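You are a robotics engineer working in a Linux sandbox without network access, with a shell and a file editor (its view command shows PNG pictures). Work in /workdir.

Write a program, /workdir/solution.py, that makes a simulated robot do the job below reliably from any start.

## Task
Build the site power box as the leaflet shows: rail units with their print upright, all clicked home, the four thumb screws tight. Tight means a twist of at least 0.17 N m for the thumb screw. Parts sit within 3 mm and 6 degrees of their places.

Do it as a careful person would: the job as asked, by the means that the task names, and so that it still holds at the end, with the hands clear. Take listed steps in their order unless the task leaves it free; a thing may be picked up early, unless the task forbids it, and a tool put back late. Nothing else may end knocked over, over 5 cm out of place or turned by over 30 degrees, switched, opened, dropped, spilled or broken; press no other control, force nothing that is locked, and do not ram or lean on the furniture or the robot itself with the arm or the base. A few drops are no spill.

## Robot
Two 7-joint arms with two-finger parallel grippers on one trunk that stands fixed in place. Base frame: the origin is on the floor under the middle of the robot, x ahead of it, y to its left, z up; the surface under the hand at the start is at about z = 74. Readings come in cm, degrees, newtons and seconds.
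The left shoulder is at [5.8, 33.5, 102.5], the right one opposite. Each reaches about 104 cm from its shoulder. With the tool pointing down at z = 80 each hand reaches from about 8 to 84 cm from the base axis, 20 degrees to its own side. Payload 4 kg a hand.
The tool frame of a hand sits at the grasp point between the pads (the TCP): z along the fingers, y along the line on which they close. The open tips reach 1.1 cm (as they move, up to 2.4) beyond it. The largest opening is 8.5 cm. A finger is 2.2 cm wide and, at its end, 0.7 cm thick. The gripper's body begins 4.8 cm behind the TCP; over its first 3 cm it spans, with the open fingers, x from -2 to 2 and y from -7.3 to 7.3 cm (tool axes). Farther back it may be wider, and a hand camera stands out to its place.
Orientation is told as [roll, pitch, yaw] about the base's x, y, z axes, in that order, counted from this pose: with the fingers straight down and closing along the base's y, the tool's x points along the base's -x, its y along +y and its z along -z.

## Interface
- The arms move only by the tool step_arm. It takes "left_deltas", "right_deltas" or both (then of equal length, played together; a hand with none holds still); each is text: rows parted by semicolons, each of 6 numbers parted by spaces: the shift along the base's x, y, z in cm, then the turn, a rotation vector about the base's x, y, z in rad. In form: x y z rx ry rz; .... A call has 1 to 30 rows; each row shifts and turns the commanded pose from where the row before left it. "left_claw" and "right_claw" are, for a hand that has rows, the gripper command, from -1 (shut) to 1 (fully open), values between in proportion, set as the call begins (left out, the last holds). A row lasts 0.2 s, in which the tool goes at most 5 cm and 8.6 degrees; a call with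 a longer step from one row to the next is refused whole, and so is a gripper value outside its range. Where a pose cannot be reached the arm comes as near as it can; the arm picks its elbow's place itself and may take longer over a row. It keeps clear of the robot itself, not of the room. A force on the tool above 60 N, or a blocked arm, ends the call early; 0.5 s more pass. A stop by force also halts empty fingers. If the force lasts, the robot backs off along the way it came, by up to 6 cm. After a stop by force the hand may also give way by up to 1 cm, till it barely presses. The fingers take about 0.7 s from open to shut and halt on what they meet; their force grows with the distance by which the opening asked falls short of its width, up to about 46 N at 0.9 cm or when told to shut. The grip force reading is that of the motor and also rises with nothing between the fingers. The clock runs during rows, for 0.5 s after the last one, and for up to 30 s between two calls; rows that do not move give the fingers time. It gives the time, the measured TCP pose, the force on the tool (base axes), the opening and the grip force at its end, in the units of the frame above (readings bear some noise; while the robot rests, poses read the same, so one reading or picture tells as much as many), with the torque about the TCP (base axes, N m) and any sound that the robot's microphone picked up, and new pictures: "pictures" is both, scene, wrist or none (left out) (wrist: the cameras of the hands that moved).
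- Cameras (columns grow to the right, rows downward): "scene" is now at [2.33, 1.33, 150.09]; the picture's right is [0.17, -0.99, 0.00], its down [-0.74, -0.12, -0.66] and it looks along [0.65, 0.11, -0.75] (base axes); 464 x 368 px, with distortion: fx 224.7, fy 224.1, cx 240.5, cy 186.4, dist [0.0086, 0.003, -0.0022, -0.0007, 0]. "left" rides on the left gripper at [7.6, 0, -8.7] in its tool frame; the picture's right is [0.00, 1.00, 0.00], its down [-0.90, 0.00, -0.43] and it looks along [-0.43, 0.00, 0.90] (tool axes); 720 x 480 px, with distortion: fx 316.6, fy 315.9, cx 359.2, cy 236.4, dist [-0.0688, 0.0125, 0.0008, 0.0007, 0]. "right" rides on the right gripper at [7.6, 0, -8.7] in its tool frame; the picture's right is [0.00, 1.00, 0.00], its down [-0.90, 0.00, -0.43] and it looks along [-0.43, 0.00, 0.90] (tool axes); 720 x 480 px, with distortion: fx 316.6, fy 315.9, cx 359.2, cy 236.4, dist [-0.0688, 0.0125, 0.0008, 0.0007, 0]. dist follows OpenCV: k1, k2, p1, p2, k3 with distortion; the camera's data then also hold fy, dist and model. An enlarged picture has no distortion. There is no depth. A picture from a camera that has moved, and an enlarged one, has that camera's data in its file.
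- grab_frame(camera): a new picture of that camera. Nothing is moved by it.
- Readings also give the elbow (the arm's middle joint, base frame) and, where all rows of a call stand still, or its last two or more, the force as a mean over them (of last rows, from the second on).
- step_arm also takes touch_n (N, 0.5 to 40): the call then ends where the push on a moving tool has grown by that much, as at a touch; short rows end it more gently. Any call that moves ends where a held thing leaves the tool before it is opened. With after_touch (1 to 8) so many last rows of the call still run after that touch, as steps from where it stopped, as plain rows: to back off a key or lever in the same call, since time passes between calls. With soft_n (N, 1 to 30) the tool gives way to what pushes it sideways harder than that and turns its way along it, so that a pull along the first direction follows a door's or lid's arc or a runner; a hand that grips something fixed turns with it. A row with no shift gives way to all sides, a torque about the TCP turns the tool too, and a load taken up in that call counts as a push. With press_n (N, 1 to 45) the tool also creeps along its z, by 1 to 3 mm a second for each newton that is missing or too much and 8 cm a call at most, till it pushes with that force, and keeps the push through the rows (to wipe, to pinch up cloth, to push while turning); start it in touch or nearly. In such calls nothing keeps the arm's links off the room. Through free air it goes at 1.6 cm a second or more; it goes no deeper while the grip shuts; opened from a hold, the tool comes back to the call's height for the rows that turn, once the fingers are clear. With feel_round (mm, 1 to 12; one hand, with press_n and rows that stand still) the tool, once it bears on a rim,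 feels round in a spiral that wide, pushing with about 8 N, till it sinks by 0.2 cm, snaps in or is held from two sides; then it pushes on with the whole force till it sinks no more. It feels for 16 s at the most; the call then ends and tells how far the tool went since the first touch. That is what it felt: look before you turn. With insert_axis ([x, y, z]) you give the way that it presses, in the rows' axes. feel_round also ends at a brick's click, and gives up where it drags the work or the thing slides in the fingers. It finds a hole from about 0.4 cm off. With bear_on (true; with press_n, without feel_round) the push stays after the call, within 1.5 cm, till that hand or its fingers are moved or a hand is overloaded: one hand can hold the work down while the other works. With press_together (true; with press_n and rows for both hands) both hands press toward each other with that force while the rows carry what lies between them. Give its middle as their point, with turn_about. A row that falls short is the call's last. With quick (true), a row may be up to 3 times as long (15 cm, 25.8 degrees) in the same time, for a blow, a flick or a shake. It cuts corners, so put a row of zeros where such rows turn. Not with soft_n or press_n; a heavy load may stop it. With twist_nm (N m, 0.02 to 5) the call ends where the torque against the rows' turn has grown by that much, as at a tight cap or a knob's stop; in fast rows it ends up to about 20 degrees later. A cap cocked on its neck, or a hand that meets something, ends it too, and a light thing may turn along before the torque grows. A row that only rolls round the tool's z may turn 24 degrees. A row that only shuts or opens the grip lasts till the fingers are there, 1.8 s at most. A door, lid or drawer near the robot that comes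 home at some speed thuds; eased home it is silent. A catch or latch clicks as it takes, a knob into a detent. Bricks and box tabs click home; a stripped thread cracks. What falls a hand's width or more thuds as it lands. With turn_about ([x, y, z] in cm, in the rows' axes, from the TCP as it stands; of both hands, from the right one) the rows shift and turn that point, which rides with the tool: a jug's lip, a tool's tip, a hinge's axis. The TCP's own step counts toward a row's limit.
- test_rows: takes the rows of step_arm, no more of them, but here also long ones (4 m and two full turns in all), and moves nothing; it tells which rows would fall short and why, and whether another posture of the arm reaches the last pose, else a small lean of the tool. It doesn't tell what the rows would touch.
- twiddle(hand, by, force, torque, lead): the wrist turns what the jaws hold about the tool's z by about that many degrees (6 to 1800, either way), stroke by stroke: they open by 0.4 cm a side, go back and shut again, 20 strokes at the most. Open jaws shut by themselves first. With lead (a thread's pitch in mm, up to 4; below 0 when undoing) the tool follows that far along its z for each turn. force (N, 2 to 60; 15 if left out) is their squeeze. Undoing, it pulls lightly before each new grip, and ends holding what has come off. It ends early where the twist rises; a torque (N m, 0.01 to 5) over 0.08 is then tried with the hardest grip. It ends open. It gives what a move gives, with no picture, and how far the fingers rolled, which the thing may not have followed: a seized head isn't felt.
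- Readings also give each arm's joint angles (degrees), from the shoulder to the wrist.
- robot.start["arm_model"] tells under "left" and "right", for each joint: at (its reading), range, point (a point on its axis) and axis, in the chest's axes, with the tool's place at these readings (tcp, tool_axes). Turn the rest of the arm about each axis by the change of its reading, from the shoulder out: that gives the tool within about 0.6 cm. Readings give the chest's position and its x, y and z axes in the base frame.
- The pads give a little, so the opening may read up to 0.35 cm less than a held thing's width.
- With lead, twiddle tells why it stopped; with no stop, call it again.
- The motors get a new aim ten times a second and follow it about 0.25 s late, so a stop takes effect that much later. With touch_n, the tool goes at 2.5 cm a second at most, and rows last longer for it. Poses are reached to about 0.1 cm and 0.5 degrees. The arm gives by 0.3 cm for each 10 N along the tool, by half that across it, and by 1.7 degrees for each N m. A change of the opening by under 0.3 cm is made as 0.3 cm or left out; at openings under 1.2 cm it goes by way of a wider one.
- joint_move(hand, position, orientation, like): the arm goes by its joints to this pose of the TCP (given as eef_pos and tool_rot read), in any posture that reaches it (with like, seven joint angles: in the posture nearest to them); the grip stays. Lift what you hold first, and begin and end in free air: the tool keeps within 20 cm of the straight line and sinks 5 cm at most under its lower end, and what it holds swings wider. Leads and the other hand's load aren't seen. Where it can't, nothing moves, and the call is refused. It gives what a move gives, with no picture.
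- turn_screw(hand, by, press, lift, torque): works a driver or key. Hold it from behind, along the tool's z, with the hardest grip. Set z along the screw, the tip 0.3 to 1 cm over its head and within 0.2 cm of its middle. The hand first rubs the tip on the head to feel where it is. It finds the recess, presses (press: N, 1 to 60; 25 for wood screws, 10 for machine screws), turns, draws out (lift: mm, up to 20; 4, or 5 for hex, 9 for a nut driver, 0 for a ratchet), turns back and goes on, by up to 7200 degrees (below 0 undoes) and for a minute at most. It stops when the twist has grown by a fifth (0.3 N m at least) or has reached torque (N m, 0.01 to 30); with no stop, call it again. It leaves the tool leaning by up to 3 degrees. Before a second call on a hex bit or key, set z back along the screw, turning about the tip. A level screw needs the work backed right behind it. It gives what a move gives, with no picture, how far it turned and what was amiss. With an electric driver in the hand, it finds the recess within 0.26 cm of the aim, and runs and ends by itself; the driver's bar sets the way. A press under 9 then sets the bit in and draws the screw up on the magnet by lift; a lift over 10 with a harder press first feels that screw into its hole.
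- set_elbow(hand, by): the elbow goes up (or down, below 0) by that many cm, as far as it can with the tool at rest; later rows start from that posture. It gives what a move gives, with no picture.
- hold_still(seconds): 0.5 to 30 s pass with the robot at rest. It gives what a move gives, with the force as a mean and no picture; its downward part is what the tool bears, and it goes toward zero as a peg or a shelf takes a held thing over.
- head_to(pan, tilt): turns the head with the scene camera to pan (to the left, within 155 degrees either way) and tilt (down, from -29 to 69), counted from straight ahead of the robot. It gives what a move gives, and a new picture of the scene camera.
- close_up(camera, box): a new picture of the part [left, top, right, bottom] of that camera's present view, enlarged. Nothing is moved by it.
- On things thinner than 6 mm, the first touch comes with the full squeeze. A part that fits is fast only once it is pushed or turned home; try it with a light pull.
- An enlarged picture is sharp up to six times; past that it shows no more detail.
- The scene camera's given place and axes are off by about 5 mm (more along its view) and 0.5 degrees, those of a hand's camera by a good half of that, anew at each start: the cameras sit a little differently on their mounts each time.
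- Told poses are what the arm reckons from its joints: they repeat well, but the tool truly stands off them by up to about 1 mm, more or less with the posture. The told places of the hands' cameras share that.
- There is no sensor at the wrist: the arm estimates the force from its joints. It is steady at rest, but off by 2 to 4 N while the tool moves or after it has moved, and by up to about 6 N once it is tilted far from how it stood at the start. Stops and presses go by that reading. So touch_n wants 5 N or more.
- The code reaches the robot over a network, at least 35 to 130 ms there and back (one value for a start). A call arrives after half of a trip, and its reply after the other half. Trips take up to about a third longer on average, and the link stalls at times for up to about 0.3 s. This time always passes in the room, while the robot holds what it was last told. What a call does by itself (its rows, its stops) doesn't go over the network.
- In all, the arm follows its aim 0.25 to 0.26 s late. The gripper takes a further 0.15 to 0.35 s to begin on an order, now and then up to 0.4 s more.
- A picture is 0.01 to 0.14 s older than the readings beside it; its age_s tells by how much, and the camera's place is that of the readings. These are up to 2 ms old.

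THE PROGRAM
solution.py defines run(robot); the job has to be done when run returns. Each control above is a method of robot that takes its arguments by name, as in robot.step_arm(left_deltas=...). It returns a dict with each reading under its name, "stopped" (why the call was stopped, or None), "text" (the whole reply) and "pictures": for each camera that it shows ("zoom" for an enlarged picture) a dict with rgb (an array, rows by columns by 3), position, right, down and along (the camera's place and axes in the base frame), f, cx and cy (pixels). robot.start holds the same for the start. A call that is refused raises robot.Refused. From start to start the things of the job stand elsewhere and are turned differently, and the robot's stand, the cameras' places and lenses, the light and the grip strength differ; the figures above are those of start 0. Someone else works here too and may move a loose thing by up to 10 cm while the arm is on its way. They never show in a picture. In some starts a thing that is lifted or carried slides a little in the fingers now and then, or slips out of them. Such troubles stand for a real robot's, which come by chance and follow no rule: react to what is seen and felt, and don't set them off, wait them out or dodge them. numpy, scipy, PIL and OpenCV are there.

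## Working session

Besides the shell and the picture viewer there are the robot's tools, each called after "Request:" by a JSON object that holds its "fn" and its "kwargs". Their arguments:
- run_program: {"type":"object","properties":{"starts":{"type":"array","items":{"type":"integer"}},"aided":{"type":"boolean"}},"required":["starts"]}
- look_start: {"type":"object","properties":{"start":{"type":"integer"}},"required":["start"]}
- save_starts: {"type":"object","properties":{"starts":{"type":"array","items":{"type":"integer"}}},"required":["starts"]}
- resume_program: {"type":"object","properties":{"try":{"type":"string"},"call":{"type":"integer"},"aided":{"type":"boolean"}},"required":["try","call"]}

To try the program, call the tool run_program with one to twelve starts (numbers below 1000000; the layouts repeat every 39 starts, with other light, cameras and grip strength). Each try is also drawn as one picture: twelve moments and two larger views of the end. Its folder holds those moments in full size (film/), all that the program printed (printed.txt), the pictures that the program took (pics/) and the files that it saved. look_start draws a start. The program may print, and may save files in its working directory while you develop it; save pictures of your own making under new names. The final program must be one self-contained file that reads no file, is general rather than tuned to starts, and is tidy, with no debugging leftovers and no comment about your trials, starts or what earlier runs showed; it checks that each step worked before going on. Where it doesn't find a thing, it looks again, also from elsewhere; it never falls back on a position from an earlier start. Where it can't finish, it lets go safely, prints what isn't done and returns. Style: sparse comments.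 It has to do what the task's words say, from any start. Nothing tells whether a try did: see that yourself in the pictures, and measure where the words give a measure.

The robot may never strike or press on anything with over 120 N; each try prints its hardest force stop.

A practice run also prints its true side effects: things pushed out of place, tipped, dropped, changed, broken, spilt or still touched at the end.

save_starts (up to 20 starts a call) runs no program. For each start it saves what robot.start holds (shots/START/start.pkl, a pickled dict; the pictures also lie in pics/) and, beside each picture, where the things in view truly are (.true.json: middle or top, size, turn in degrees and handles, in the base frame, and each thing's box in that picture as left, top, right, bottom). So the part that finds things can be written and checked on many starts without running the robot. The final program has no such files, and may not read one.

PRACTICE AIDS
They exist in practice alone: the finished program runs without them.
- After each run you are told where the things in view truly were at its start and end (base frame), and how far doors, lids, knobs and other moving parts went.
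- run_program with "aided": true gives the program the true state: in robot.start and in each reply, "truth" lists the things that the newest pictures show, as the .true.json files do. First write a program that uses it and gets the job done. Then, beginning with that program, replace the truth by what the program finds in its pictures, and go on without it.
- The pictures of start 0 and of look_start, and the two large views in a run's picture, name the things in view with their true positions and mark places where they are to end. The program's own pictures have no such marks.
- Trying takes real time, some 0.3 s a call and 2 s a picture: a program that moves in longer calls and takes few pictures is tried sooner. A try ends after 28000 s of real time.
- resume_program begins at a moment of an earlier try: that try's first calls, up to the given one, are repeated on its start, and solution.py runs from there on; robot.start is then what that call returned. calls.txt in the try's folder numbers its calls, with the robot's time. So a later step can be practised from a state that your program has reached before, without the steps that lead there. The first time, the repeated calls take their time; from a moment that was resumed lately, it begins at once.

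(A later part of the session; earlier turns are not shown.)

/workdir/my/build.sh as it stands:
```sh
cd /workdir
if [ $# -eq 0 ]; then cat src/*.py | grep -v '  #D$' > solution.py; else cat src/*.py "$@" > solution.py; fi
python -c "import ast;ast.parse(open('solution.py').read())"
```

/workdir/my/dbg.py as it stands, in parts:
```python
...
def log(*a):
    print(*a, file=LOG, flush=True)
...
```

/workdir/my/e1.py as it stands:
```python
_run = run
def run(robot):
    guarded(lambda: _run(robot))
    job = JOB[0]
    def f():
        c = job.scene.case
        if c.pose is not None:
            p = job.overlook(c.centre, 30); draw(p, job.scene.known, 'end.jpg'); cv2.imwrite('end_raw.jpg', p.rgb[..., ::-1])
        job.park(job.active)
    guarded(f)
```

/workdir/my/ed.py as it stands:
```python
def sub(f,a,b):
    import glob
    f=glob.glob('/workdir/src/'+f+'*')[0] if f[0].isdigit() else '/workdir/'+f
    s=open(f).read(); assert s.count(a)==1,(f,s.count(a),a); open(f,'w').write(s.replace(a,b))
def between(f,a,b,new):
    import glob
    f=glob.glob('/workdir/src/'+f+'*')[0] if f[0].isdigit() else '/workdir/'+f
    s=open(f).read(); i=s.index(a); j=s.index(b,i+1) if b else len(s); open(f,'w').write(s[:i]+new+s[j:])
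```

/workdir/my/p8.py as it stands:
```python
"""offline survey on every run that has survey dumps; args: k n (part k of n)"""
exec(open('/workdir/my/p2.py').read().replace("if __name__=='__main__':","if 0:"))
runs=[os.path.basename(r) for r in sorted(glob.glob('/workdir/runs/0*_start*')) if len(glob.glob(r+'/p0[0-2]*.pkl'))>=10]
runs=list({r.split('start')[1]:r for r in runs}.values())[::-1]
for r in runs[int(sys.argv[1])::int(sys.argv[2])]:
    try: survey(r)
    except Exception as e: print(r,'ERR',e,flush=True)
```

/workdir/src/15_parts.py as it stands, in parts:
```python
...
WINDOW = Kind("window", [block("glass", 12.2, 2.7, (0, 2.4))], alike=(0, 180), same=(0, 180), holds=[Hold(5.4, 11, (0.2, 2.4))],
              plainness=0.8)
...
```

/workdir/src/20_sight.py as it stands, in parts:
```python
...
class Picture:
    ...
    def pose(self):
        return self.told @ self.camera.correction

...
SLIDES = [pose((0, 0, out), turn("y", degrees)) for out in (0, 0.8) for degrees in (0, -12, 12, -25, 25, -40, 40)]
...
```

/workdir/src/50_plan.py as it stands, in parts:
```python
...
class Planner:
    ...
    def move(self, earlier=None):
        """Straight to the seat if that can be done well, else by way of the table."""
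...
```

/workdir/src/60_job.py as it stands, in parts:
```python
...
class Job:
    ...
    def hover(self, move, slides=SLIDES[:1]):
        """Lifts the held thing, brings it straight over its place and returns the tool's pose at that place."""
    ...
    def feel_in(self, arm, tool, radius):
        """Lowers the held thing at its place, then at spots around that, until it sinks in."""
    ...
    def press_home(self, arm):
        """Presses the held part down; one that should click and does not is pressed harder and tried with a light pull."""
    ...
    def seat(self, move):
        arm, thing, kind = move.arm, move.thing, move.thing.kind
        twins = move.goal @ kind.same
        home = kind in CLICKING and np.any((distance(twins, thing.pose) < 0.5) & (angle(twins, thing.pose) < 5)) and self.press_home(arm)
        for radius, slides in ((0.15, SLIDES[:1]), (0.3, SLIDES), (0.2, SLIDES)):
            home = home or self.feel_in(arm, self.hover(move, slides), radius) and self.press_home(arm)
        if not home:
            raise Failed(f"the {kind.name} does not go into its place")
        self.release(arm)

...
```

View /workdir/my/m.png

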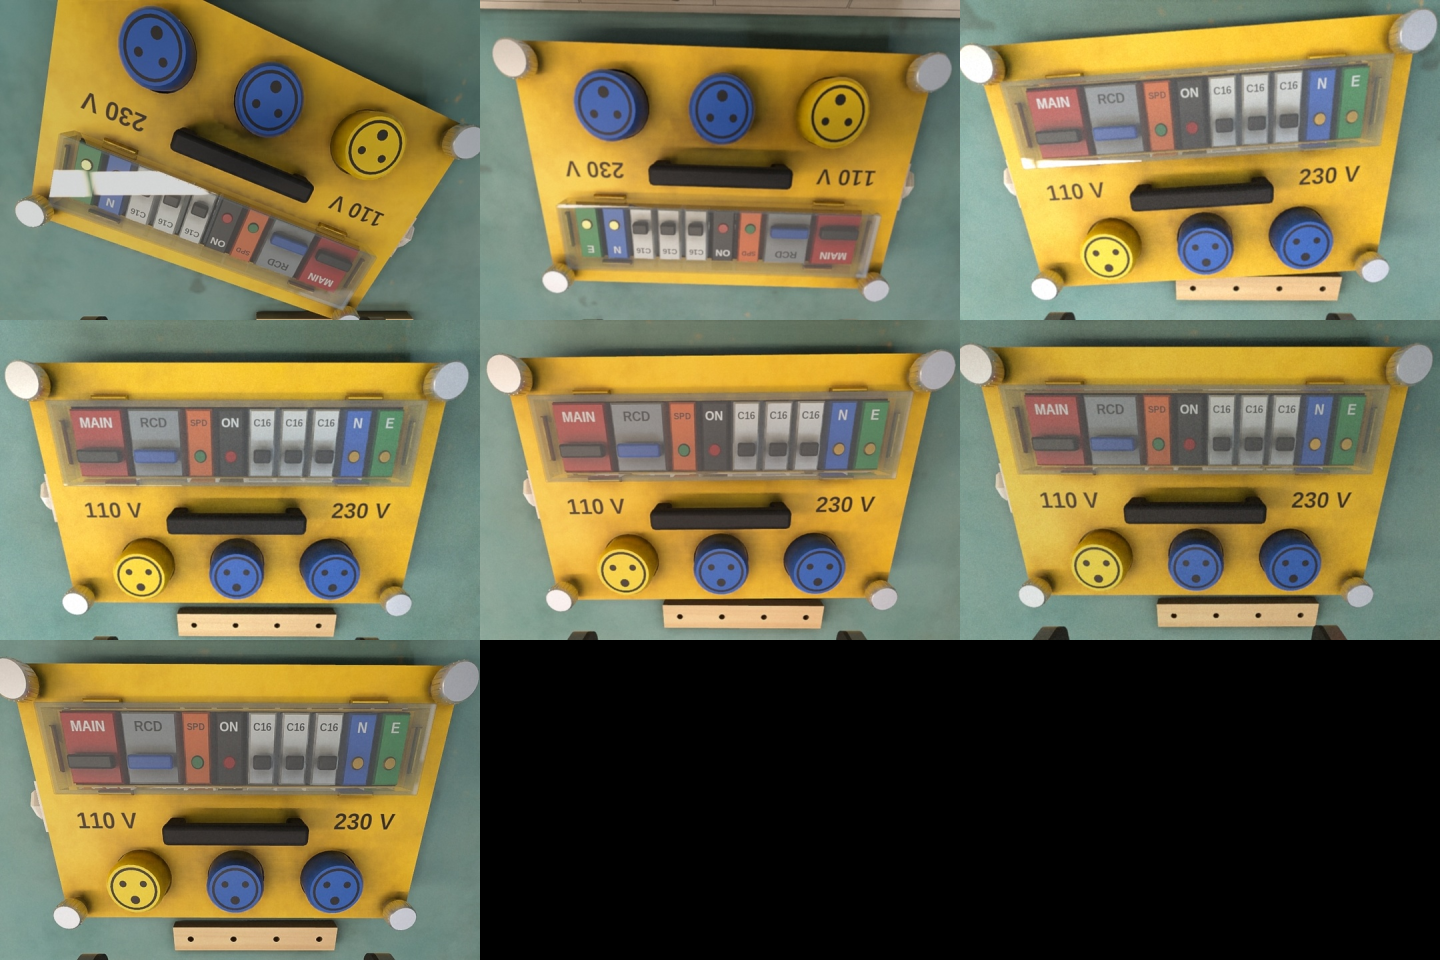

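```bash
cd /workdir; for r in 338 340; do echo "--- $r"; n=$(grep -n "^== window" runs/033_start$r/log.txt | head -1 | cut -d: -f1); tail -n +$n runs/033_start$r/log.txt | cut -c1-200 | sed 's/ step_//'; done; grep -n "^WINDOW\|def window_solids" -A7 src/15_parts.py; cat /tmp/p8a.txt /tmp/p8b.txt | cut -c1-200
```

```text
--- 338
== window at call 813 cpu 262 real 2667
#814 1686s Ldeltas=9 Lclaw=1.0 | [41.22 39.85 84.37] t0 F[-1.  0.  2.] g8.51  
  look v815 odd [] window 0.95 d0.24o 
TAKE window left cost 2.9 w5.4 tilt 0/0 [41.16 39.29 74.  ] t0 h-96  -> seat
#816 1688s Ldeltas=2 Lclaw=0.4 | [41.34 40.09 80.28] t0 F[ 0. -1. -0.] g5.92  
#817 1690s Ldeltas=2 touch_n=12 | [41.24 40.11 76.24] t0 F[1. 0. 2.] g5.92  
#818 1691s Ldeltas=1 Lclaw=-1.0 | [41.23 40.1  76.27] t0 F[0. 0. 1.] g5.40  
#819 1692s Ldeltas=2 | [41.29 40.13 77.78] t0 F[-0. -0.  0.] g5.40  
#820 1695s Ldeltas=12 | [58.81  6.32 87.54] t0 F[0. 0. 0.] g5.40  
  look v821 odd [] case 0.90 d0.06o ; screw  0.91 d0.25o 
  hold 0.93 [-0.    0.08  0.04] [ 0.  -0.5 -0. ] 
#822 1698s Ldeltas=1 | [58.8   6.45 87.64] t1 F[1. 0. 0.] g5.40  
#823 1701s Ldeltas=4 touch_n=10 | [58.86  6.39 82.31] t0 F[ 1. -2.  0.] g5.40 STOP  4 : touch 
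  proud 0.18
#824 1703s Ldeltas=5 touch_n=40 | [58.87  6.36 82.23] t0 F[-0. -0.  2.] g5.40 STOP  4 : touch 
#825 1705s Ldeltas=7 | [58.83  6.62 82.22] t1 F[ 1.  0. -1.] g5.40  
#826 1707s Ldeltas=4 touch_n=7 | [58.81  6.44 83.27] t1 F[1. 1. 1.] g5.40  
#827 1708s Ldeltas=2 | [58.83  6.45 84.7 ] t1 F[-1.  1. -1.] g5.40  
#828 1709s Ldeltas=3 | [58.83  6.51 87.67] t1 F[-0.  0. -0.] g5.40  
  look v829 odd [] case 0.91 d0.02o ; screw  0.92 d0.03o 
  hold 0.92 [-0.   -0.06  0.01] [-0.  -0.7  0.2] 
#830 1711s Ldeltas=1 | [58.84  6.37 87.65] t1 F[-1.  0.  0.] g5.40  
#831 1715s Ldeltas=4 touch_n=10 | [58.85  6.34 82.2 ] t1 F[0. 0. 1.] g5.40 STOP  4 : touch 
  proud 0.05
#832 1716s Ldeltas=5 touch_n=40 | [58.85  6.3  82.17] t1 F[-1.  1.  2.] g5.40 STOP  4 : touch 
#833 1718s Ldeltas=7 | [58.81  6.28 82.18] t1 F[1. 0. 1.] g5.40  
#834 1720s Ldeltas=4 touch_n=7 | [58.81  6.35 83.16] t1 F[-0. -1. -0.] g5.40  
#835 1721s Ldeltas=2 | [58.86  6.37 84.68] t1 F[1. 0. 0.] g5.40  
#836 1722s Ldeltas=3 | [58.79  6.32 87.66] t1 F[-0. -1.  2.] g5.40  
  look v837 odd [] case 0.91 d0.02o ; screw  0.93 d0.05o 
  hold 0.93 [ 0.    0.01 -0.05] [ 0.  -0.4 -0. ] 
#838 1724s Ldeltas=1 | [58.84  6.3  87.61] t2 F[ 1. -1.  1.] g5.40  
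#839 1728s Ldeltas=4 touch_n=10 | [58.87  6.28 82.19] t1 F[-1.  0.  0.] g5.40 STOP  4 : touch 
  proud 0.08
#840 1730s Ldeltas=5 touch_n=40 | [58.89  6.32 82.1 ] t2 F[-2. -1. -0.] g5.40 STOP  4 : touch 
#841 1732s Ldeltas=7 | [58.82  6.33 82.07] t2 F[-1. -1.  5.] g5.40  
#842 1733s Ldeltas=4 touch_n=7 | [58.84  6.4  83.07] t2 F[-0.  0. -1.] g5.40  
FAILED the window does not go into its place 
#843 1735s Ldeltas=2 | [58.8   6.37 84.65] t2 F[ 0. -1.  1.] g5.40  
#844 1738s Ldeltas=12 | [64.29 35.32 78.45] t2 F[0. 1. 1.] g5.40  
  look v845 odd [] 
  hold 0.95 [ 0.01  0.03 -0.2 ] [ 0.  -1.2 -0.2] 
#846 1739s Ldeltas=1 | [64.25 35.34 78.42] t3 F[ 2. -0.  0.] g5.40  
#847 1740s Ldeltas=2 touch_n=10 | [64.2  35.31 76.11] t3 F[ 2. -0.  2.] g5.40  
#848 1741s Ldeltas=1 Lclaw=0.4 | [64.18 35.4  76.  ] t3 F[ 0. -1.  1.] g5.99  
#849 1742s Ldeltas=2 | [64.26 35.39 78.53] t3 F[ 1. -1.  0.] g5.99  
== window at call 849 cpu 269 real 2789
#850 1748s Ldeltas=26 Lclaw=1.0 | [64.27 34.64 84.43] t0 F[-1. -0.  2.] g8.47  
  look v851 odd [] window 1.00 d0.33o 
TAKE window left cost 2.5 w5.4 tilt 0/0 [64.19 34.24 74.  ] t0 h-89  -> seat
#852 1750s Ldeltas=2 Lclaw=0.4 | [64.12 34.25 80.25] t0 F[ 2. -0.  2.] g5.99  
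#853 1752s Ldeltas=2 touch_n=12 | [64.19 34.27 76.28] t0 F[-0. -0.  0.] g5.99  
#854 1754s Ldeltas=1 Lclaw=-1.0 | [64.2  34.24 76.28] t0 F[-2.  1.  2.] g5.40  
#855 1754s Ldeltas=2 | [64.22 34.24 77.79] t0 F[ 0.  1. -0.] g5.40  
#856 1757s Ldeltas=11 | [58.89  5.5  87.55] t0 F[ 2. -0. -0.] g5.40  
  look v857 odd [] case 0.82 d0.02o ; screw  0.97 d0.12o 
  hold 0.91 [0.   0.05 0.25] [ 0.   0.3 -0.3] 
#858 1761s Ldeltas=1 | [58.88  5.63 87.66] t1 F[-1. -1. -1.] g5.40  
#859 1764s Ldeltas=4 touch_n=10 | [58.85  5.54 82.21] t1 F[-1. -1.  5.] g5.40 STOP  4 : touch 
  proud -0.13
#860 1766s Ldeltas=5 touch_n=40 | [58.84  5.51 82.08] t0 F[-3. -1.  2.] g5.40 STOP  4 : touch heard: snap
#861 1768s Ldeltas=1 Lclaw=0.4 | [58.84  5.51 82.08] t0 F[-0. -0.  1.] g5.92  
#862 1769s Ldeltas=2 | [58.9   5.64 84.52] t0 F[ 1. -1.  0.] g5.92  
#863 1774s Ldeltas=14 Lclaw=1.0 | [ 36.05  48.1  105.  ] t0 F[-0. -0.  1.] g8.51  
#864 1775s Rdeltas=2 Rclaw=1.0 | [ 36.   -47.95 104.95] t0 F[-0. -3. -2.] g8.51  
#865 1778s Ldeltas=12 Lclaw=1.0 | [52.45  5.59 97.57] t0 F[ 1. -0.  1.] g8.51  
#867 1782s Ldeltas=12 Lclaw=1.0 | [ 36.03  48.   105.01] t0 F[-1. -0.  1.] g8.51  
--- 340
== window at call 770 cpu 214 real 2568
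#771 1601s Ldeltas=10 Lclaw=1.0 | [32.67 52.98 84.57] t15 F[1. 2. 2.] g8.47  
  look v772 odd [] window 0.99 d0.10o 
TAKE window left cost 3.4 w5.4 tilt 15/15 [32.74 51.76 74.  ] t0 h89  -> seat
#773 1603s Ldeltas=2 Lclaw=0.4 | [32.85 52.27 80.53] t15 F[1. 1. 1.] g6.00  
#774 1605s Ldeltas=2 touch_n=12 | [32.64 52.29 76.72] t15 F[1. 2. 2.] g6.00  
#775 1607s Ldeltas=1 Lclaw=-1.0 | [32.67 52.3  76.75] t15 F[-0. -1.  5.] g5.40  
#776 1608s Ldeltas=2 | [32.7  52.32 78.24] t15 F[ 1.  0. -0.] g5.40  
#777 1614s Ldeltas=26 | [53.95 16.98 87.81] t15 F[ 2.  1. -1.] g5.40  
  look v778 odd [] 
  hold 0.91 [0.02 0.08 0.06] [-0.   0.2  0.1] 
#779 1616s Ldeltas=1 | [54.07 16.93 87.77] t15 F[1. 0. 0.] g5.40  
#780 1619s Ldeltas=4 touch_n=10 | [54.08 16.89 82.8 ] t16 F[-0.  0.  0.] g5.40 STOP  4 : touch 
  proud 0.27
#781 1621s Ldeltas=5 touch_n=40 | [54.11 16.89 82.75] t16 F[1. 0. 2.] g5.40 STOP  3 : touch 
#782 1623s Ldeltas=7 | [54.01 16.87 82.75] t16 F[-0.  0.  2.] g5.40  
#783 1624s Ldeltas=4 touch_n=7 | [54.06 16.91 83.69] t15 F[0. 0. 0.] g5.40  
#784 1625s Ldeltas=2 | [54.07 16.9  85.25] t15 F[0. 0. 0.] g5.40  
#785 1626s Ldeltas=3 | [54.05 16.93 87.94] t15 F[ 1. -0.  0.] g5.40  
  look v786 odd [] 
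  hold 0.92 [-0.03 -0.02 -0.05] [ 0.  -0.7  0. ] 
#787 1628s Ldeltas=1 | [54.11 16.91 87.96] t15 F[-0.  1.  0.] g5.40  
#788 1632s Ldeltas=4 touch_n=10 | [54.07 16.96 82.71] t15 F[ 1. -2.  0.] g5.40 STOP  4 : touch 
  proud 0.23
#789 1633s Ldeltas=5 touch_n=40 | [54.1  16.95 82.68] t15 F[0. 0. 5.] g5.40 STOP  3 : touch 
#790 1635s Ldeltas=7 | [54.1  16.93 82.67] t15 F[-0.  1.  2.] g5.40  
#791 1636s Ldeltas=4 touch_n=7 | [54.12 16.85 83.67] t15 F[ 0.  0. -0.] g5.40  
#792 1638s Ldeltas=2 | [54.09 16.92 85.15] t15 F[-0.  0. -1.] g5.40  
#793 1639s Ldeltas=3 | [54.13 16.91 87.79] t15 F[ 1. -0.  1.] g5.40  
  look v794 odd [] 
  hold 0.91 [-0.03 -0.   -0.06] [ 0.  -0.9  0. ] 
#795 1641s Ldeltas=1 | [54.1  16.88 87.83] t14 F[0. 0. 1.] g5.40  
#796 1644s Ldeltas=4 touch_n=10 | [54.08 16.91 82.7 ] t14 F[ 1. -0.  2.] g5.40 STOP  4 : touch 
  proud 0.28
#797 1646s Ldeltas=5 touch_n=40 | [54.11 16.96 82.52] t14 F[1. 0. 1.] g5.40 STOP  3 : touch 
#798 1648s Ldeltas=7 | [54.04 16.87 82.54] t14 F[ 0. -0.  1.] g5.40  
#799 1649s Ldeltas=4 touch_n=7 | [54.05 16.92 83.54] t14 F[1. 1. 0.] g5.40  
FAILED the window does not go into its place 
#800 1651s Ldeltas=2 | [54.11 16.95 85.12] t14 F[-0.  0.  0.] g5.40  
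#801 1653s Ldeltas=6 | [66.1  16.66 80.81] t14 F[ 0. -0.  1.] g5.40  
  look v802 odd [] 
  hold 0.89 [-0.06 -0.04 -0.17] [ 0.  -0.8 -0.1] 
#803 1654s Ldeltas=1 | [66.18 16.79 80.9 ] t13 F[ 2. -0. -0.] g5.40  
#804 1656s Ldeltas=3 touch_n=10 | [66.15 16.73 76.36] t13 F[ 1. -1.  1.] g5.40  
#805 1658s Ldeltas=1 Lclaw=0.4 | [66.15 16.72 76.36] t13 F[ 0. -1.  2.] g5.93  
#806 1658s Ldeltas=2 | [66.16 16.76 78.91] t13 F[2. 1. 2.] g5.93  
== window at call 806 cpu 220 real 2688
#807 1660s Ldeltas=5 Lclaw=1.0 | [66.19 17.21 84.39] t0 F[0. 1. 1.] g8.52  
  look v808 odd [] case 0.64 d0.02o ; window 0.94 d0.27o 
TAKE window left cost 2.4 w5.4 tilt 0/0 [66.07 17.5  74.  ] t0 h-90  -> seat
#809 1664s Ldeltas=2 Lclaw=0.4 | [65.98 17.56 83.03] t0 F[1. 1. 2.] g5.93  
#810 1667s Ldeltas=4 touch_n=12 | [66.12 17.49 76.26] t0 F[1. 0. 2.] g5.93  
#811 1668s Ldeltas=1 Lclaw=-1.0 | [66.17 17.49 76.29] t0 F[0. 0. 2.] g5.40  
#812 1670s Ldeltas=2 | [66.07 17.44 77.83] t0 F[1. 1. 1.] g5.40  
#813 1671s Ldeltas=6 | [54.03 17.4  87.58] t0 F[0. 1. 0.] g5.40  
  look v814 odd [] case 0.77 d0.00o ; screw  0.98 d0.23o 
  hold 0.93 [0.   0.07 0.18] [ 0.   0.3 -0.3] 
#815 1675s Ldeltas=1 | [54.17 17.44 87.68] t0 F[ 0.  1. -0.] g5.40  
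#816 1679s Ldeltas=4 touch_n=10 | [54.15 17.47 82.21] t0 F[1. 1. 2.] g5.40 STOP  4 : touch 
  proud -0.06
#817 1680s Ldeltas=5 touch_n=40 | [54.11 17.47 81.94] t0 F[ 2. -0. -3.] g5.40 STOP  3 : touch heard: snap
#818 1682s Ldeltas=1 Lclaw=0.4 | [54.11 17.47 81.94] t0 F[ 1. -0.  1.] g5.93  
#819 1683s Ldeltas=2 | [54.11 17.35 84.58] t0 F[1. 2. 1.] g5.93  
#820 1686s Ldeltas=14 Lclaw=1.0 | [ 36.02  48.03 105.1 ] t0 F[1. 0. 0.] g8.52  
#821 1688s Rdeltas=2 Rclaw=1.0 | [ 36.05 -48.01 105.04] t0 F[ 1. -0.  0.] g8.52  
#822 1690s Ldeltas=9 Lclaw=1.0 | [47.63 17.42 97.56] t0 F[1. 1. 0.] g8.52  
#824 1693s Ldeltas=9 Lclaw=1.0 | [ 35.93  48.04 105.01] t0 F[0. 1. 2.] g8.52  
196:WINDOW = Kind("window", [block("glass", 12.2, 2.7, (0, 2.4))], alike=(0, 180), same=(0, 180), holds=[Hold(5.4, 11, (0.2, 2.4))],
197-              plainness=0.8)
198-
199-# The leaflet's order, with each part's place in the case.
200-STEPS = [(GLAND, (-14.315, 0, 2.0)), (BUSBAR, (0, BUSBAR_Y, FLOOR)),
201-         *[(kind, (x, RAIL_Y, FLOOR)) for kind, x in zip(RAIL_UNITS, (RIBS[1:] + RIBS[:-1]) / 2)],
202-         *[(kind, (x, POCKET_Y, FLOOR)) for kind, x in zip(OUTLETS, POCKETS)],
203-         (COVER, (0, 0, RIM - 0.5)), *[(SCREW, (x, y, RIM - 1.0)) for x, y in BOSSES], (WINDOW, (0, RAIL_Y, RIM + 0.4))]
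[74.5 10.5] [74.1 10.5] leaf [12.3 -1.9] -90.7 0.77 343 11 t 11 44 LOST [] | 0.86[ 58 -19], 0.80[53 -1], 0.78[75 -9], 0.72[42 -3] odd []
[64.5  5.5] [64.3  5.1] leaf [11.2 -0.1] -90.0 0.78 338 12 t 12 50 LOST [] | 0.81[ 45 -13], 0.76[ 41 -19], 0.74[31 22], 0.71[ 37 -13] odd []
[65.5  1.5] [63.9  0.1] leaf [12.7  0.9] -89.9 0.76 336 12 t 12 50 LOST [] | 0.84[70  0], 0.78[ 33 -24], 0.76[31  1], 0.72[32  6] odd []
[58.5 -4.5] [59.3 -4.9] leaf [11.8 -1.1] -91.2 0.84 333 12 t 13 48 LOST [] | earth l 0.65, 0.82[ 43 -23], 0.80[ 45 -11], 0.80[36  7], 0.69[ 40 -44] odd []
[63.5  4.5] [64.3  4.7] leaf [11.2  0.3] -89.8 0.8 299 12 t 12 45 LOST [] | 0.84[ 41 -19], 0.81[ 37 -14], 0.78[ 45 -13], 0.76[31 22] odd []
[64.5  0.5] [64.1  0.1] leaf [12.5  0.9] -90.0 0.82 297 12 t 12 49 LOST [] | 0.87[70  0], 0.79[31  1], 0.76[ 34 -24], 0.72[32  6] odd []
[64.5 -3.5] [64.5 -5.5] leaf [13.4 -1.6] -89.6 0.76 295 12 t 11 41 LOST [] | 0.87[71 -1], 0.83[39 14], 0.75[ 54 -27], 0.74[31 -5], window 0.64 odd []
[70.5  6.5] [68.9  5.1] leaf [13.  -0.7] -90.0 0.83 291 11 t 12 40 LOST [] | 0.83[38 15], 0.80[74 13], 0.78[45 17], 0.66[ 41 -16] odd []
[59.5 15.5] [59.1 15.7] leaf [12.7  2.9] -86.9 0.84 340 12 t 12 44 LOST [] | earth l 0.60, 0.81[41 -2], 0.80[65 13], 0.80[ 52 -13], 0.78[32 23] odd []
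[63.5  5.5] [64.1  4.9] leaf [ 7.3 10.3] -87.5 0.82 337 12 t 12 47 LOST [] | earth l 0.66, 0.84[ 54 -26], 0.82[ 46 -14], 0.81[34 18], 0.75[31  5] odd []
[64.5 -5.5] [63.9 -4.9] leaf [14.  -2.1] -89.4 0.76 334 12 t 12 44 LOST [] | 0.87[71 -1], 0.81[39 14], 0.78[ 54 -27], 0.75[31 -5], window 0.63 odd []
[64.5 14.5] [64.1 15.1] leaf [14.  -2.2] -89.3 0.76 328 11 t 11 47 LOST [] | earth l 0.66, 0.85[ 45 -14], 0.79[ 54 -16], 0.69[41 37], 0.67[33 -6] odd []
[63.5  4.5] [64.1  5.1] leaf [ 7.3 10.2] -87.7 0.84 298 12 t 12 46 LOST [] | earth l 0.65, circuit 0.66, 0.82[34 18], 0.82[ 54 -26], 0.79[ 46 -14], 0.78[31  5] odd []
[74.5  9.5] [74.1  9.7] leaf [10.2  5.7] -90.6 0.78 296 11 t 12 43 LOST [] | 0.79[51 24], 0.75[50 -5], 0.75[60 32], 0.73[48 15] odd []
[59.5 -5.5] [58.9 -4.7] leaf [12.2 -1.3] -91.2 0.77 294 12 t 13 48 LOST [] | 0.81[ 45 -11], 0.79[ 43 -23], 0.79[36  7], 0.60[ 40 -44] odd []
[63.5 15.5] [63.5 14.9] leaf [14.7 -2.1] -89.3 0.74 289 11 t 11 45 LOST [] | earth l 0.63, 0.83[ 45 -14], 0.79[ 54 -16], 0.72[41 37], 0.61[33 -6] odd []
```

```bash
cd /workdir; cat > /tmp/e.py <<'E'
from ed import *
sub('60','''        for radius, slides in ((0.15, SLIDES[:1]), (0.3, SLIDES), (0.2, SLIDES)):
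            home = home or self.feel_in(arm, self.hover(move, slides), radius) and self.press_home(arm)
''','''        for radius, slides, along in ((0.15, SLIDES[:1], 0), (0.3, SLIDES, 0.3), (0.2, SLIDES, -0.3)):
            # The window's ends do not show in the hand, so it is also tried further along.
            trial = move._replace(place=move.place @ pose(along * X * (kind is WINDOW)))
            home = home or self.feel_in(arm, self.hover(trial, slides), radius) and self.press_home(arm)
''')
E
PYTHONPATH=/workdir/my python /tmp/e.py; sleep 570; cat /tmp/p8a.txt /tmp/p8b.txt | wc -l
```

```text
38
```

```bash
cd /workdir; sleep 575; cat /tmp/p8a.txt /tmp/p8b.txt | wc -l; pgrep -f p8.py
```

```text
58
16213
16215
```

```bash
cd /workdir; sleep 560; cat /tmp/p8a.txt /tmp/p8b.txt | wc -l; pgrep -f p8.py;  cat /tmp/p8a.txt /tmp/p8b.txt | grep -v "LOST \[\] .*odd \[\]" | cut -c1-250; grep BAD /tmp/p8?.txt | cut -c1-250
```

```text
78
16213
16215
[64.5 15.5] [64.3 14.9] leaf [10.7  8.7] -90.3 0.79 305 11 t 12 41 LOST ['supply lamp'] | 0.83[35 10], 0.82[ 61 -20], 0.78[34 44], 0.76[42 -7] odd []
[64.5 15.5] [64.1 15.5] leaf [10.8  8.2] -90.3 0.83 110 11 t 12 42 LOST ['supply lamp'] | 0.82[34 10], 0.80[42 -6], 0.77[ 61 -20], 0.77[34 45] odd []
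```

```bash
cd /workdir; pkill -f p8.py; bash my/build.sh my/dbg.py my/e1.py; cat > my/skim.sh <<'E'
cd /workdir
for d in runs/$1_start*; do echo "--- $d $(tail -3 $d/printed.txt | head -1 | cut -c1-60)"; grep -E "^FAILED|^NOTE (lost|hunt|search|back|DRAG)" $d/log.txt | sed -E 's/the (left|right) arm was interrupted: stopped in row [0-9]+ \([a-z ]+\): the held thing left.*/DROP/; s/^NOTE //; s/^FAILED /!/' | cut -c1-75 | tr '\n' '|'; echo; grep -E "proud|gauge" $d/log.txt | awk '{printf "%s%s ", substr($1,1,1),$2}' | sed 's/0\././g'; echo; done
E
```

```text
(no output)
```

Request:
{"fn": "run_program", "kwargs": {"starts": [346,347,348,349,375,316,318,329], "aided": false}}

```text
start 346: the program ran to its end; ended at 1650 s after 802 calls; force stops 0; side effects: none; picture: runs/034_start346/film.png
truly, at the start (base frame, cm): power box case middle [55.0, 0.0, 76.7], turned -90.0 degrees; copper busbar middle [34.7, 1.4, 75.4], turned -93.0 degrees; cable gland middle [41.8, 9.2, 75.7], turned -4.0 degrees; power box cover middle [58.7, 37.7, 76.2], turned -87.0 degrees; main switch middle [69.7, 1.7, 75.8], turned -19.0 degrees; earth leakage trip middle [40.3, -50.8, 75.8], turned 8.0 degrees; surge arrester middle [44.0, -28.5, 74.9], turned 2.0 degrees; supply lamp middle [59.0, -32.2, 74.9], turned -14.0 degrees; circuit breaker middle [69.7, -15.3, 74.9], turned 6.0 degrees; circuit breaker middle [70.3, -38.3, 74.9], turned 152.0 degrees; circuit breaker middle [32.1, -35.4, 74.9], turned 154.0 degrees; neutral block middle [48.1, -38.5, 74.9], turned 52.0 degrees; earth block middle [60.2, -50.0, 74.9], turned -110.0 degrees; yellow site outlet middle [43.4, -19.8, 76.6], turned -16.0 degrees; blue site outlet middle [31.4,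 -16.3, 76.6], turned 180.0 degrees; blue site outlet middle [58.1, -42.1, 76.6], turned -161.0 degrees
truly, at the end (base frame, cm): power box case middle [55.1, 0.1, 76.7], turned -90.0 degrees; copper busbar middle [54.5, 0.1, 76.0], turned 90.0 degrees; cable gland middle [55.2, 14.4, 77.7], turned -90.0 degrees; power box cover middle [55.1, 0.1, 81.0], turned -90.0 degrees; main switch middle [59.3, 9.8, 78.0], turned -90.0 degrees; earth leakage trip middle [59.3, 5.8, 78.0], turned -90.0 degrees; surge arrester middle [59.3, 2.7, 77.6], turned -90.0 degrees; supply lamp middle [59.3, 0.5, 77.6], turned -90.0 degrees; circuit breaker middle [59.3, -1.7, 78.0], turned -90.0 degrees; circuit breaker middle [59.3, -3.9, 78.0], turned -90.0 degrees; circuit breaker middle [59.3, -6.1, 78.0], turned -90.0 degrees; neutral block middle [59.3, -8.3, 77.6], turned -90.0 degrees; earth block middle [59.3, -10.5, 77.6], turned -90.0 degrees; yellow site outlet middle [49.7, 7.7, 78.5], turned -90.0 degrees; blue site outlet middle [49.7, 0.1, 78.5], turned -90.0 degrees; blue site outlet middle [49.7, -7.5, 78.5], turned -90.0 degrees
The power box is built.
calls 799 cpu 261 real 2636
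calls 802 cpu 262 real 2642

start 347: the program ran to its end; ended at 1801 s after 832 calls; force stops 0; side effects: none; picture: runs/034_start347/film.png
truly, at the start (base frame, cm): power box case middle [65.0, 0.0, 76.7], turned -90.0 degrees; copper busbar middle [45.7, -1.8, 75.4], turned -90.0 degrees; cable gland middle [49.8, 16.4, 75.7], turned 158.0 degrees; power box cover middle [68.7, 38.3, 76.2], turned -95.0 degrees; main switch middle [79.0, -15.6, 75.8], turned -176.0 degrees; earth leakage trip middle [77.7, -26.2, 75.8], turned 119.0 degrees; surge arrester middle [76.7, -52.1, 74.9], turned 39.0 degrees; supply lamp middle [72.1, -37.2, 74.9], turned -42.0 degrees; circuit breaker middle [53.5, -48.5, 74.9], turned 30.0 degrees; circuit breaker middle [60.9, -29.4, 74.9], turned -155.0 degrees; circuit breaker middle [63.4, -20.4, 74.9], turned -77.0 degrees; neutral block middle [43.8, -46.0, 74.9], turned 89.0 degrees; earth block middle [88.5, -38.9, 74.9], turned -166.0 degrees; yellow site outlet middle [60.8, -50.8, 76.6], turned 108.0 degrees; blue site outlet middle [45.6, -34.3, 76.6], turned 70.0 degrees; blue site outlet middle [57.1, -37.7, 76.6], turned 58.0 degrees
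truly, at the end (base frame, cm): power box case middle [65.1, 0.1, 76.7], turned -90.0 degrees; copper busbar middle [64.4, 0.1, 76.0], turned 90.0 degrees; cable gland middle [65.2, 14.3, 77.7], turned -90.0 degrees; power box cover middle [65.2, 0.1, 81.0], turned -90.0 degrees; main switch middle [69.4, 9.7, 78.0], turned -90.0 degrees; earth leakage trip middle [69.3, 5.7, 78.0], turned -90.0 degrees; surge arrester middle [69.3, 2.6, 77.6], turned -90.0 degrees; supply lamp middle [69.3, 0.4, 77.6], turned -90.0 degrees; circuit breaker middle [69.3, -6.2, 78.0], turned -90.0 degrees; circuit breaker middle [69.3, -4.0, 78.0], turned -90.0 degrees; circuit breaker middle [69.3, -1.8, 78.0], turned -90.0 degrees; neutral block middle [69.3, -8.4, 77.6], turned -90.0 degrees; earth block middle [69.3, -10.6, 77.6], turned -90.0 degrees; yellow site outlet middle [59.8, 7.7, 78.5], turned -90.0 degrees; blue site outlet middle [59.7, -7.5, 78.5], turned -90.0 degrees; blue site outlet middle [59.7, 0.1, 78.5], turned -90.0 degrees
The power box is built.
calls 826 cpu 241 real 2884
calls 829 cpu 242 real 2890

start 348: the program ran to its end; ended at 1698 s after 809 calls; force stops 0; side effects: none; picture: runs/034_start348/film.png
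truly, at the start (base frame, cm): power box case middle [61.3, 5.0, 76.7], turned -90.0 degrees; copper busbar middle [39.1, 2.5, 75.4], turned -95.0 degrees; cable gland middle [38.5, 18.1, 75.7], turned 94.0 degrees; power box cover middle [69.3, 43.2, 76.2], turned -111.0 degrees; main switch middle [73.9, -17.2, 75.8], turned 69.0 degrees; earth leakage trip middle [61.3, -23.6, 75.8], turned -24.0 degrees; surge arrester middle [63.1, -51.9, 74.9], turned 33.0 degrees; supply lamp middle [49.6, -51.0, 74.9], turned 160.0 degrees; circuit breaker middle [38.8, -14.6, 74.9], turned 4.0 degrees; circuit breaker middle [36.6, -33.2, 74.9], turned -125.0 degrees; circuit breaker middle [51.2, -22.1, 74.9], turned -176.0 degrees; neutral block middle [74.1, -29.3, 74.9], turned 75.0 degrees; earth block middle [88.6, -33.2, 74.9], turned -22.0 degrees; yellow site outlet middle [49.1, -32.6, 76.6], turned -98.0 degrees; blue site outlet middle [62.7, -38.4, 76.6], turned -127.0 degrees; blue site outlet middle [48.8, -41.4, 76.6], turned -170.0 degrees
truly, at the end (base frame, cm): power box case middle [61.5, 5.1, 76.7], turned -90.0 degrees; copper busbar middle [60.8, 5.1, 76.0], turned 90.0 degrees; cable gland middle [61.5, 19.4, 77.7], turned -90.0 degrees; power box cover middle [61.5, 5.1, 81.0], turned -90.0 degrees; main switch middle [65.7, 14.8, 78.0], turned -90.0 degrees; earth leakage trip middle [65.7, 10.8, 78.0], turned -90.0 degrees; surge arrester middle [65.7, 7.7, 77.6], turned -90.0 degrees; supply lamp middle [65.7, 5.5, 77.6], turned -90.0 degrees; circuit breaker middle [65.7, 3.3, 78.0], turned -90.0 degrees; circuit breaker middle [65.7, 1.1, 78.0], turned -90.0 degrees; circuit breaker middle [65.7, -1.1, 78.0], turned -90.0 degrees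; neutral block middle [65.7, -3.3, 77.6], turned -90.0 degrees; earth block middle [65.7, -5.5, 77.6], turned -90.0 degrees; yellow site outlet middle [56.1, 12.7, 78.5], turned -90.0 degrees; blue site outlet middle [56.1, 5.1, 78.5], turned -90.0 degrees; blue site outlet middle [56.1, -2.5, 78.5], turned -90.0 degrees
The power box is built.
calls 806 cpu 238 real 2728
calls 809 cpu 239 real 2735

start 349: the program ran to its end; ended at 1864 s after 849 calls; force stops 0; side effects: none; picture: runs/034_start349/film.png
truly, at the start (base frame, cm): power box case middle [68.5, 8.5, 76.7], turned -92.0 degrees; copper busbar middle [46.5, 16.1, 75.4], turned -93.0 degrees; cable gland middle [49.5, 36.9, 75.7], turned -108.0 degrees; power box cover middle [81.2, 48.3, 76.2], turned 160.0 degrees; main switch middle [75.3, -26.3, 75.8], turned -177.0 degrees; earth leakage trip middle [88.8, -21.1, 75.8], turned -85.0 degrees; surge arrester middle [66.3, -28.5, 74.9], turned -57.0 degrees; supply lamp middle [68.5, -16.5, 74.9], turned -90.0 degrees; circuit breaker middle [67.1, -10.7, 77.4], turned -85.0 degrees; circuit breaker middle [58.9, -20.5, 74.9], turned -176.0 degrees; circuit breaker middle [56.8, -42.7, 74.9], turned -95.0 degrees; neutral block middle [86.7, -30.1, 74.9], turned 92.0 degrees; earth block middle [68.1, -37.5, 74.9], turned 99.0 degrees; yellow site outlet middle [50.6, -11.4, 77.9], turned -73.0 degrees; blue site outlet middle [50.3, -20.7, 76.6], turned -3.0 degrees; blue site outlet middle [49.2, -29.1, 76.6], turned 87.0 degrees
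truly, at the end (base frame, cm): power box case middle [68.6, 8.5, 76.7], turned -92.0 degrees; copper busbar middle [67.9, 8.6, 76.0], turned 88.0 degrees; cable gland middle [69.1, 22.8, 77.7], turned -92.0 degrees; power box cover middle [68.6, 8.5, 81.0], turned -92.0 degrees; main switch middle [73.1, 18.1, 78.0], turned -92.0 degrees; earth leakage trip middle [73.0, 14.1, 78.0], turned -92.0 degrees; surge arrester middle [72.9, 11.0, 77.6], turned -92.0 degrees; supply lamp middle [72.8, 8.8, 77.6], turned -92.0 degrees; circuit breaker middle [72.7, 6.6, 78.0], turned -92.0 degrees; circuit breaker middle [72.7, 4.4, 78.0], turned -92.0 degrees; circuit breaker middle [72.6, 2.2, 78.0], turned -92.0 degrees; neutral block middle [72.5, 0.0, 77.6], turned -92.0 degrees; earth block middle [72.4, -2.2, 77.6], turned -92.0 degrees; yellow site outlet middle [63.5, 16.3, 78.5], turned -92.0 degrees; blue site outlet middle [62.9, 1.1, 78.5], turned -92.0 degrees; blue site outlet middle [63.2, 8.7, 78.5], turned -92.0 degrees
The power box is built.
calls 845 cpu 264 real 2901
calls 848 cpu 264 real 2906

start 375: the program ran to its end; ended at 2020 s after 949 calls; force stops 0; side effects: none; picture: runs/034_start375/film.png
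truly, at the start (base frame, cm): power box case middle [55.0, 0.0, 76.7], turned -90.0 degrees; copper busbar middle [35.2, 0.4, 75.4], turned -89.0 degrees; cable gland middle [39.9, 8.4, 75.7], turned 138.0 degrees; power box cover middle [58.5, 31.0, 76.2], turned -90.0 degrees; main switch middle [53.6, -49.2, 75.8], turned -88.0 degrees; earth leakage trip middle [63.3, -26.1, 75.8], turned -171.0 degrees; surge arrester middle [68.5, -37.1, 74.9], turned 110.0 degrees; supply lamp middle [52.2, -22.1, 74.9], turned -77.0 degrees; circuit breaker middle [53.8, -32.6, 74.9], turned 13.0 degrees; circuit breaker middle [32.4, -38.1, 74.9], turned 3.0 degrees; circuit breaker middle [69.8, -10.5, 74.9], turned 2.0 degrees; neutral block middle [65.8, -50.2, 74.9], turned -155.0 degrees; earth block middle [45.8, -42.5, 74.9], turned -1.0 degrees; yellow site outlet middle [39.1, -14.4, 76.6], turned 41.0 degrees; blue site outlet middle [41.4, -27.5, 76.6], turned 53.0 degrees; blue site outlet middle [36.4, -50.2, 76.6], turned -118.0 degrees
truly, at the end (base frame, cm): power box case middle [55.1, 0.0, 76.7], turned -90.0 degrees; copper busbar middle [54.5, 0.1, 76.0], turned 91.0 degrees; cable gland middle [55.1, 14.3, 77.7], turned 90.0 degrees; power box cover middle [55.2, 0.0, 81.0], turned -90.0 degrees; main switch middle [59.3, 9.7, 78.0], turned -90.0 degrees; earth leakage trip middle [59.3, 5.7, 78.0], turned -90.0 degrees; surge arrester middle [59.3, 2.6, 77.6], turned -90.0 degrees; supply lamp middle [59.3, 0.4, 77.6], turned -90.0 degrees; circuit breaker middle [59.4, -1.8, 78.0], turned -90.0 degrees; circuit breaker middle [59.4, -4.0, 78.0], turned -90.0 degrees; circuit breaker middle [59.4, -6.2, 78.0], turned -90.0 degrees; neutral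 block middle [59.4, -8.4, 77.6], turned -90.0 degrees; earth block middle [59.4, -10.6, 77.6], turned -90.0 degrees; yellow site outlet middle [49.7, 7.6, 78.5], turned -90.0 degrees; blue site outlet middle [49.7, 0.0, 78.5], turned -90.0 degrees; blue site outlet middle [49.8, -7.6, 78.5], turned -90.0 degrees
The power box is built.
calls 946 cpu 335 real 3125
calls 949 cpu 335 real 3131

start 316: the program ran to its end; ended at 2126 s after 959 calls; force stops 0; side effects: none; picture: runs/034_start316/film.png
truly, at the start (base frame, cm): power box case middle [65.0, 15.0, 76.7], turned -90.0 degrees; copper busbar middle [45.0, 15.0, 75.4], turned -90.0 degrees; cable gland middle [82.0, 12.8, 75.7], turned -11.0 degrees; power box cover middle [67.1, 54.4, 76.2], turned -101.0 degrees; main switch middle [70.5, -9.8, 75.8], turned 29.0 degrees; earth leakage trip middle [84.8, -14.4, 75.8], turned 2.0 degrees; surge arrester middle [71.8, -22.1, 74.9], turned 102.0 degrees; supply lamp middle [69.7, -32.0, 74.9], turned 19.0 degrees; circuit breaker middle [42.6, -10.5, 74.9], turned 2.0 degrees; circuit breaker middle [79.6, -2.0, 74.9], turned 172.0 degrees; circuit breaker middle [47.1, -0.1, 74.9], turned 73.0 degrees; neutral block middle [49.0, -15.3, 74.9], turned 168.0 degrees; earth block middle [56.6, -25.5, 74.9], turned 73.0 degrees; yellow site outlet middle [59.1, -13.7, 76.6], turned -125.0 degrees; blue site outlet middle [44.5, -36.9, 76.6], turned 89.0 degrees; blue site outlet middle [46.9, -26.6, 76.6], turned -21.0 degrees
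truly, at the end (base frame, cm): power box case middle [65.1, 15.0, 76.7], turned -90.0 degrees; copper busbar middle [64.5, 15.1, 76.0], turned 90.0 degrees; cable gland middle [65.3, 29.4, 77.7], turned -90.0 degrees; power box cover middle [65.1, 15.0, 81.0], turned -91.0 degrees; main switch middle [69.4, 24.7, 78.0], turned -90.0 degrees; earth leakage trip middle [69.4, 20.7, 78.0], turned -90.0 degrees; surge arrester middle [69.4, 17.6, 77.6], turned -91.0 degrees; supply lamp middle [69.3, 15.4, 77.6], turned -91.0 degrees; circuit breaker middle [69.3, 11.0, 78.0], turned -91.0 degrees; circuit breaker middle [69.3, 8.8, 78.0], turned -90.0 degrees; circuit breaker middle [69.3, 13.2, 78.0], turned -90.0 degrees; neutral block middle [69.3, 6.6, 77.6], turned -91.0 degrees; earth block middle [69.3, 4.4, 77.6], turned -90.0 degrees; yellow site outlet middle [59.8, 22.7, 78.5], turned -90.0 degrees; blue site outlet middle [59.7, 15.1, 78.5], turned -90.0 degrees; blue site outlet middle [59.7, 7.5, 78.5], turned -90.0 degrees
The power box is built.
calls 956 cpu 302 real 3280
calls 959 cpu 302 real 3286

start 318: the program ran to its end; ended at 1818 s after 851 calls; force stops 0; side effects: none; picture: runs/034_start318/film.png
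truly, at the start (base frame, cm): power box case middle [64.4, -2.7, 76.7], turned -89.0 degrees; copper busbar middle [44.2, 4.1, 75.4], turned -113.0 degrees; cable gland middle [48.9, 20.2, 75.7], turned 165.0 degrees; power box cover middle [68.3, 33.2, 76.2], turned -104.0 degrees; main switch middle [60.7, -49.3, 75.8], turned -18.0 degrees; earth leakage trip middle [62.9, -31.6, 75.8], turned -178.0 degrees; surge arrester middle [71.2, -44.5, 74.9], turned -4.0 degrees; supply lamp middle [84.8, -42.4, 74.9], turned -67.0 degrees; circuit breaker middle [60.0, -21.4, 77.4], turned -84.0 degrees; circuit breaker middle [55.3, -25.2, 77.4], turned -90.0 degrees; circuit breaker middle [75.5, -25.9, 74.9], turned -163.0 degrees; neutral block middle [46.3, -44.5, 74.9], turned -60.0 degrees; earth block middle [56.9, -41.1, 74.9], turned -98.0 degrees; yellow site outlet middle [79.8, -15.8, 76.6], turned 180.0 degrees; blue site outlet middle [47.0, -13.7, 76.6], turned -36.0 degrees; blue site outlet middle [45.0, -27.0, 77.9], turned -76.0 degrees
truly, at the end (base frame, cm): power box case middle [64.5, -2.7, 76.7], turned -89.0 degrees; copper busbar middle [63.8, -2.6, 76.0], turned 91.0 degrees; cable gland middle [64.2, 11.6, 77.7], turned 91.0 degrees; power box cover middle [64.6, -2.6, 81.0], turned -89.0 degrees; main switch middle [68.6, 7.1, 78.0], turned -89.0 degrees; earth leakage trip middle [68.6, 3.1, 78.0], turned -89.0 degrees; surge arrester middle [68.7, 0.0, 77.6], turned -89.0 degrees; supply lamp middle [68.7, -2.2, 77.6], turned -89.0 degrees; circuit breaker middle [68.8, -6.6, 78.0], turned -89.0 degrees; circuit breaker middle [68.7, -4.4, 78.0], turned -89.0 degrees; circuit breaker middle [68.8, -8.8, 78.0], turned -89.0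 degrees; neutral block middle [68.9, -11.0, 77.6], turned -89.0 degrees; earth block middle [68.9, -13.2, 77.6], turned -90.0 degrees; yellow site outlet middle [59.0, 4.9, 78.5], turned -89.0 degrees; blue site outlet middle [59.2, -10.3, 78.5], turned -89.0 degrees; blue site outlet middle [59.1, -2.7, 78.5], turned -89.0 degrees
The power box is built.
calls 820 cpu 328 real 2987
calls 823 cpu 328 real 2993

start 329: the program ran to its end; ended at 1765 s after 808 calls; force stops 0; side effects: none; picture: runs/034_start329/film.png
truly, at the start (base frame, cm): power box case middle [65.0, 0.0, 76.7], turned -90.0 degrees; copper busbar middle [44.5, 1.5, 75.4], turned -100.0 degrees; cable gland middle [62.6, 19.0, 75.7], turned 83.0 degrees; power box cover middle [82.1, 35.7, 76.2], turned -9.0 degrees; main switch middle [71.7, -22.3, 77.4], turned -94.0 degrees; earth leakage trip middle [72.0, -28.0, 77.4], turned -90.0 degrees; surge arrester middle [66.7, -36.0, 74.9], turned -7.0 degrees; supply lamp middle [81.8, -27.5, 74.9], turned -11.0 degrees; circuit breaker middle [45.8, -51.4, 74.9], turned -65.0 degrees; circuit breaker middle [46.0, -28.0, 74.9], turned 37.0 degrees; circuit breaker middle [77.9, -42.7, 74.9], turned -134.0 degrees; neutral block middle [64.0, -51.5, 74.9], turned 18.0 degrees; earth block middle [60.8, -20.7, 74.9], turned -59.0 degrees; yellow site outlet middle [49.1, -15.0, 76.6], turned -60.0 degrees; blue site outlet middle [54.9, -46.7, 76.6], turned -96.0 degrees; blue site outlet middle [45.6, -40.0, 76.6], turned -176.0 degrees
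truly, at the end (base frame, cm): power box case middle [65.1, 0.0, 76.7], turned -90.0 degrees; copper busbar middle [64.4, 0.1, 76.0], turned 90.0 degrees; cable gland middle [65.2, 14.3, 77.7], turned 89.0 degrees; power box cover middle [65.1, 0.0, 81.0], turned -90.0 degrees; main switch middle [69.3, 9.7, 78.0], turned -90.0 degrees; earth leakage trip middle [69.3, 5.7, 78.0], turned -90.0 degrees; surge arrester middle [69.3, 2.6, 77.6], turned -90.0 degrees; supply lamp middle [69.3, 0.4, 77.6], turned -90.0 degrees; circuit breaker middle [69.3, -4.0, 78.0], turned -90.0 degrees; circuit breaker middle [69.2, -6.2, 78.0], turned -90.0 degrees; circuit breaker middle [69.3, -1.8, 78.0], turned -90.0 degrees; neutral block middle [69.2, -8.4, 77.6], turned -90.0 degrees; earth block middle [69.2, -10.6, 77.6], turned -90.0 degrees; yellow site outlet middle [59.7, 7.7, 78.5], turned -90.0 degrees; blue site outlet middle [59.7, 0.1, 78.5], turned -90.0 degrees; blue site outlet middle [59.6, -7.5, 78.5], turned -90.0 degrees
The power box is built.
calls 805 cpu 266 real 2910
calls 808 cpu 266 real 2916
```

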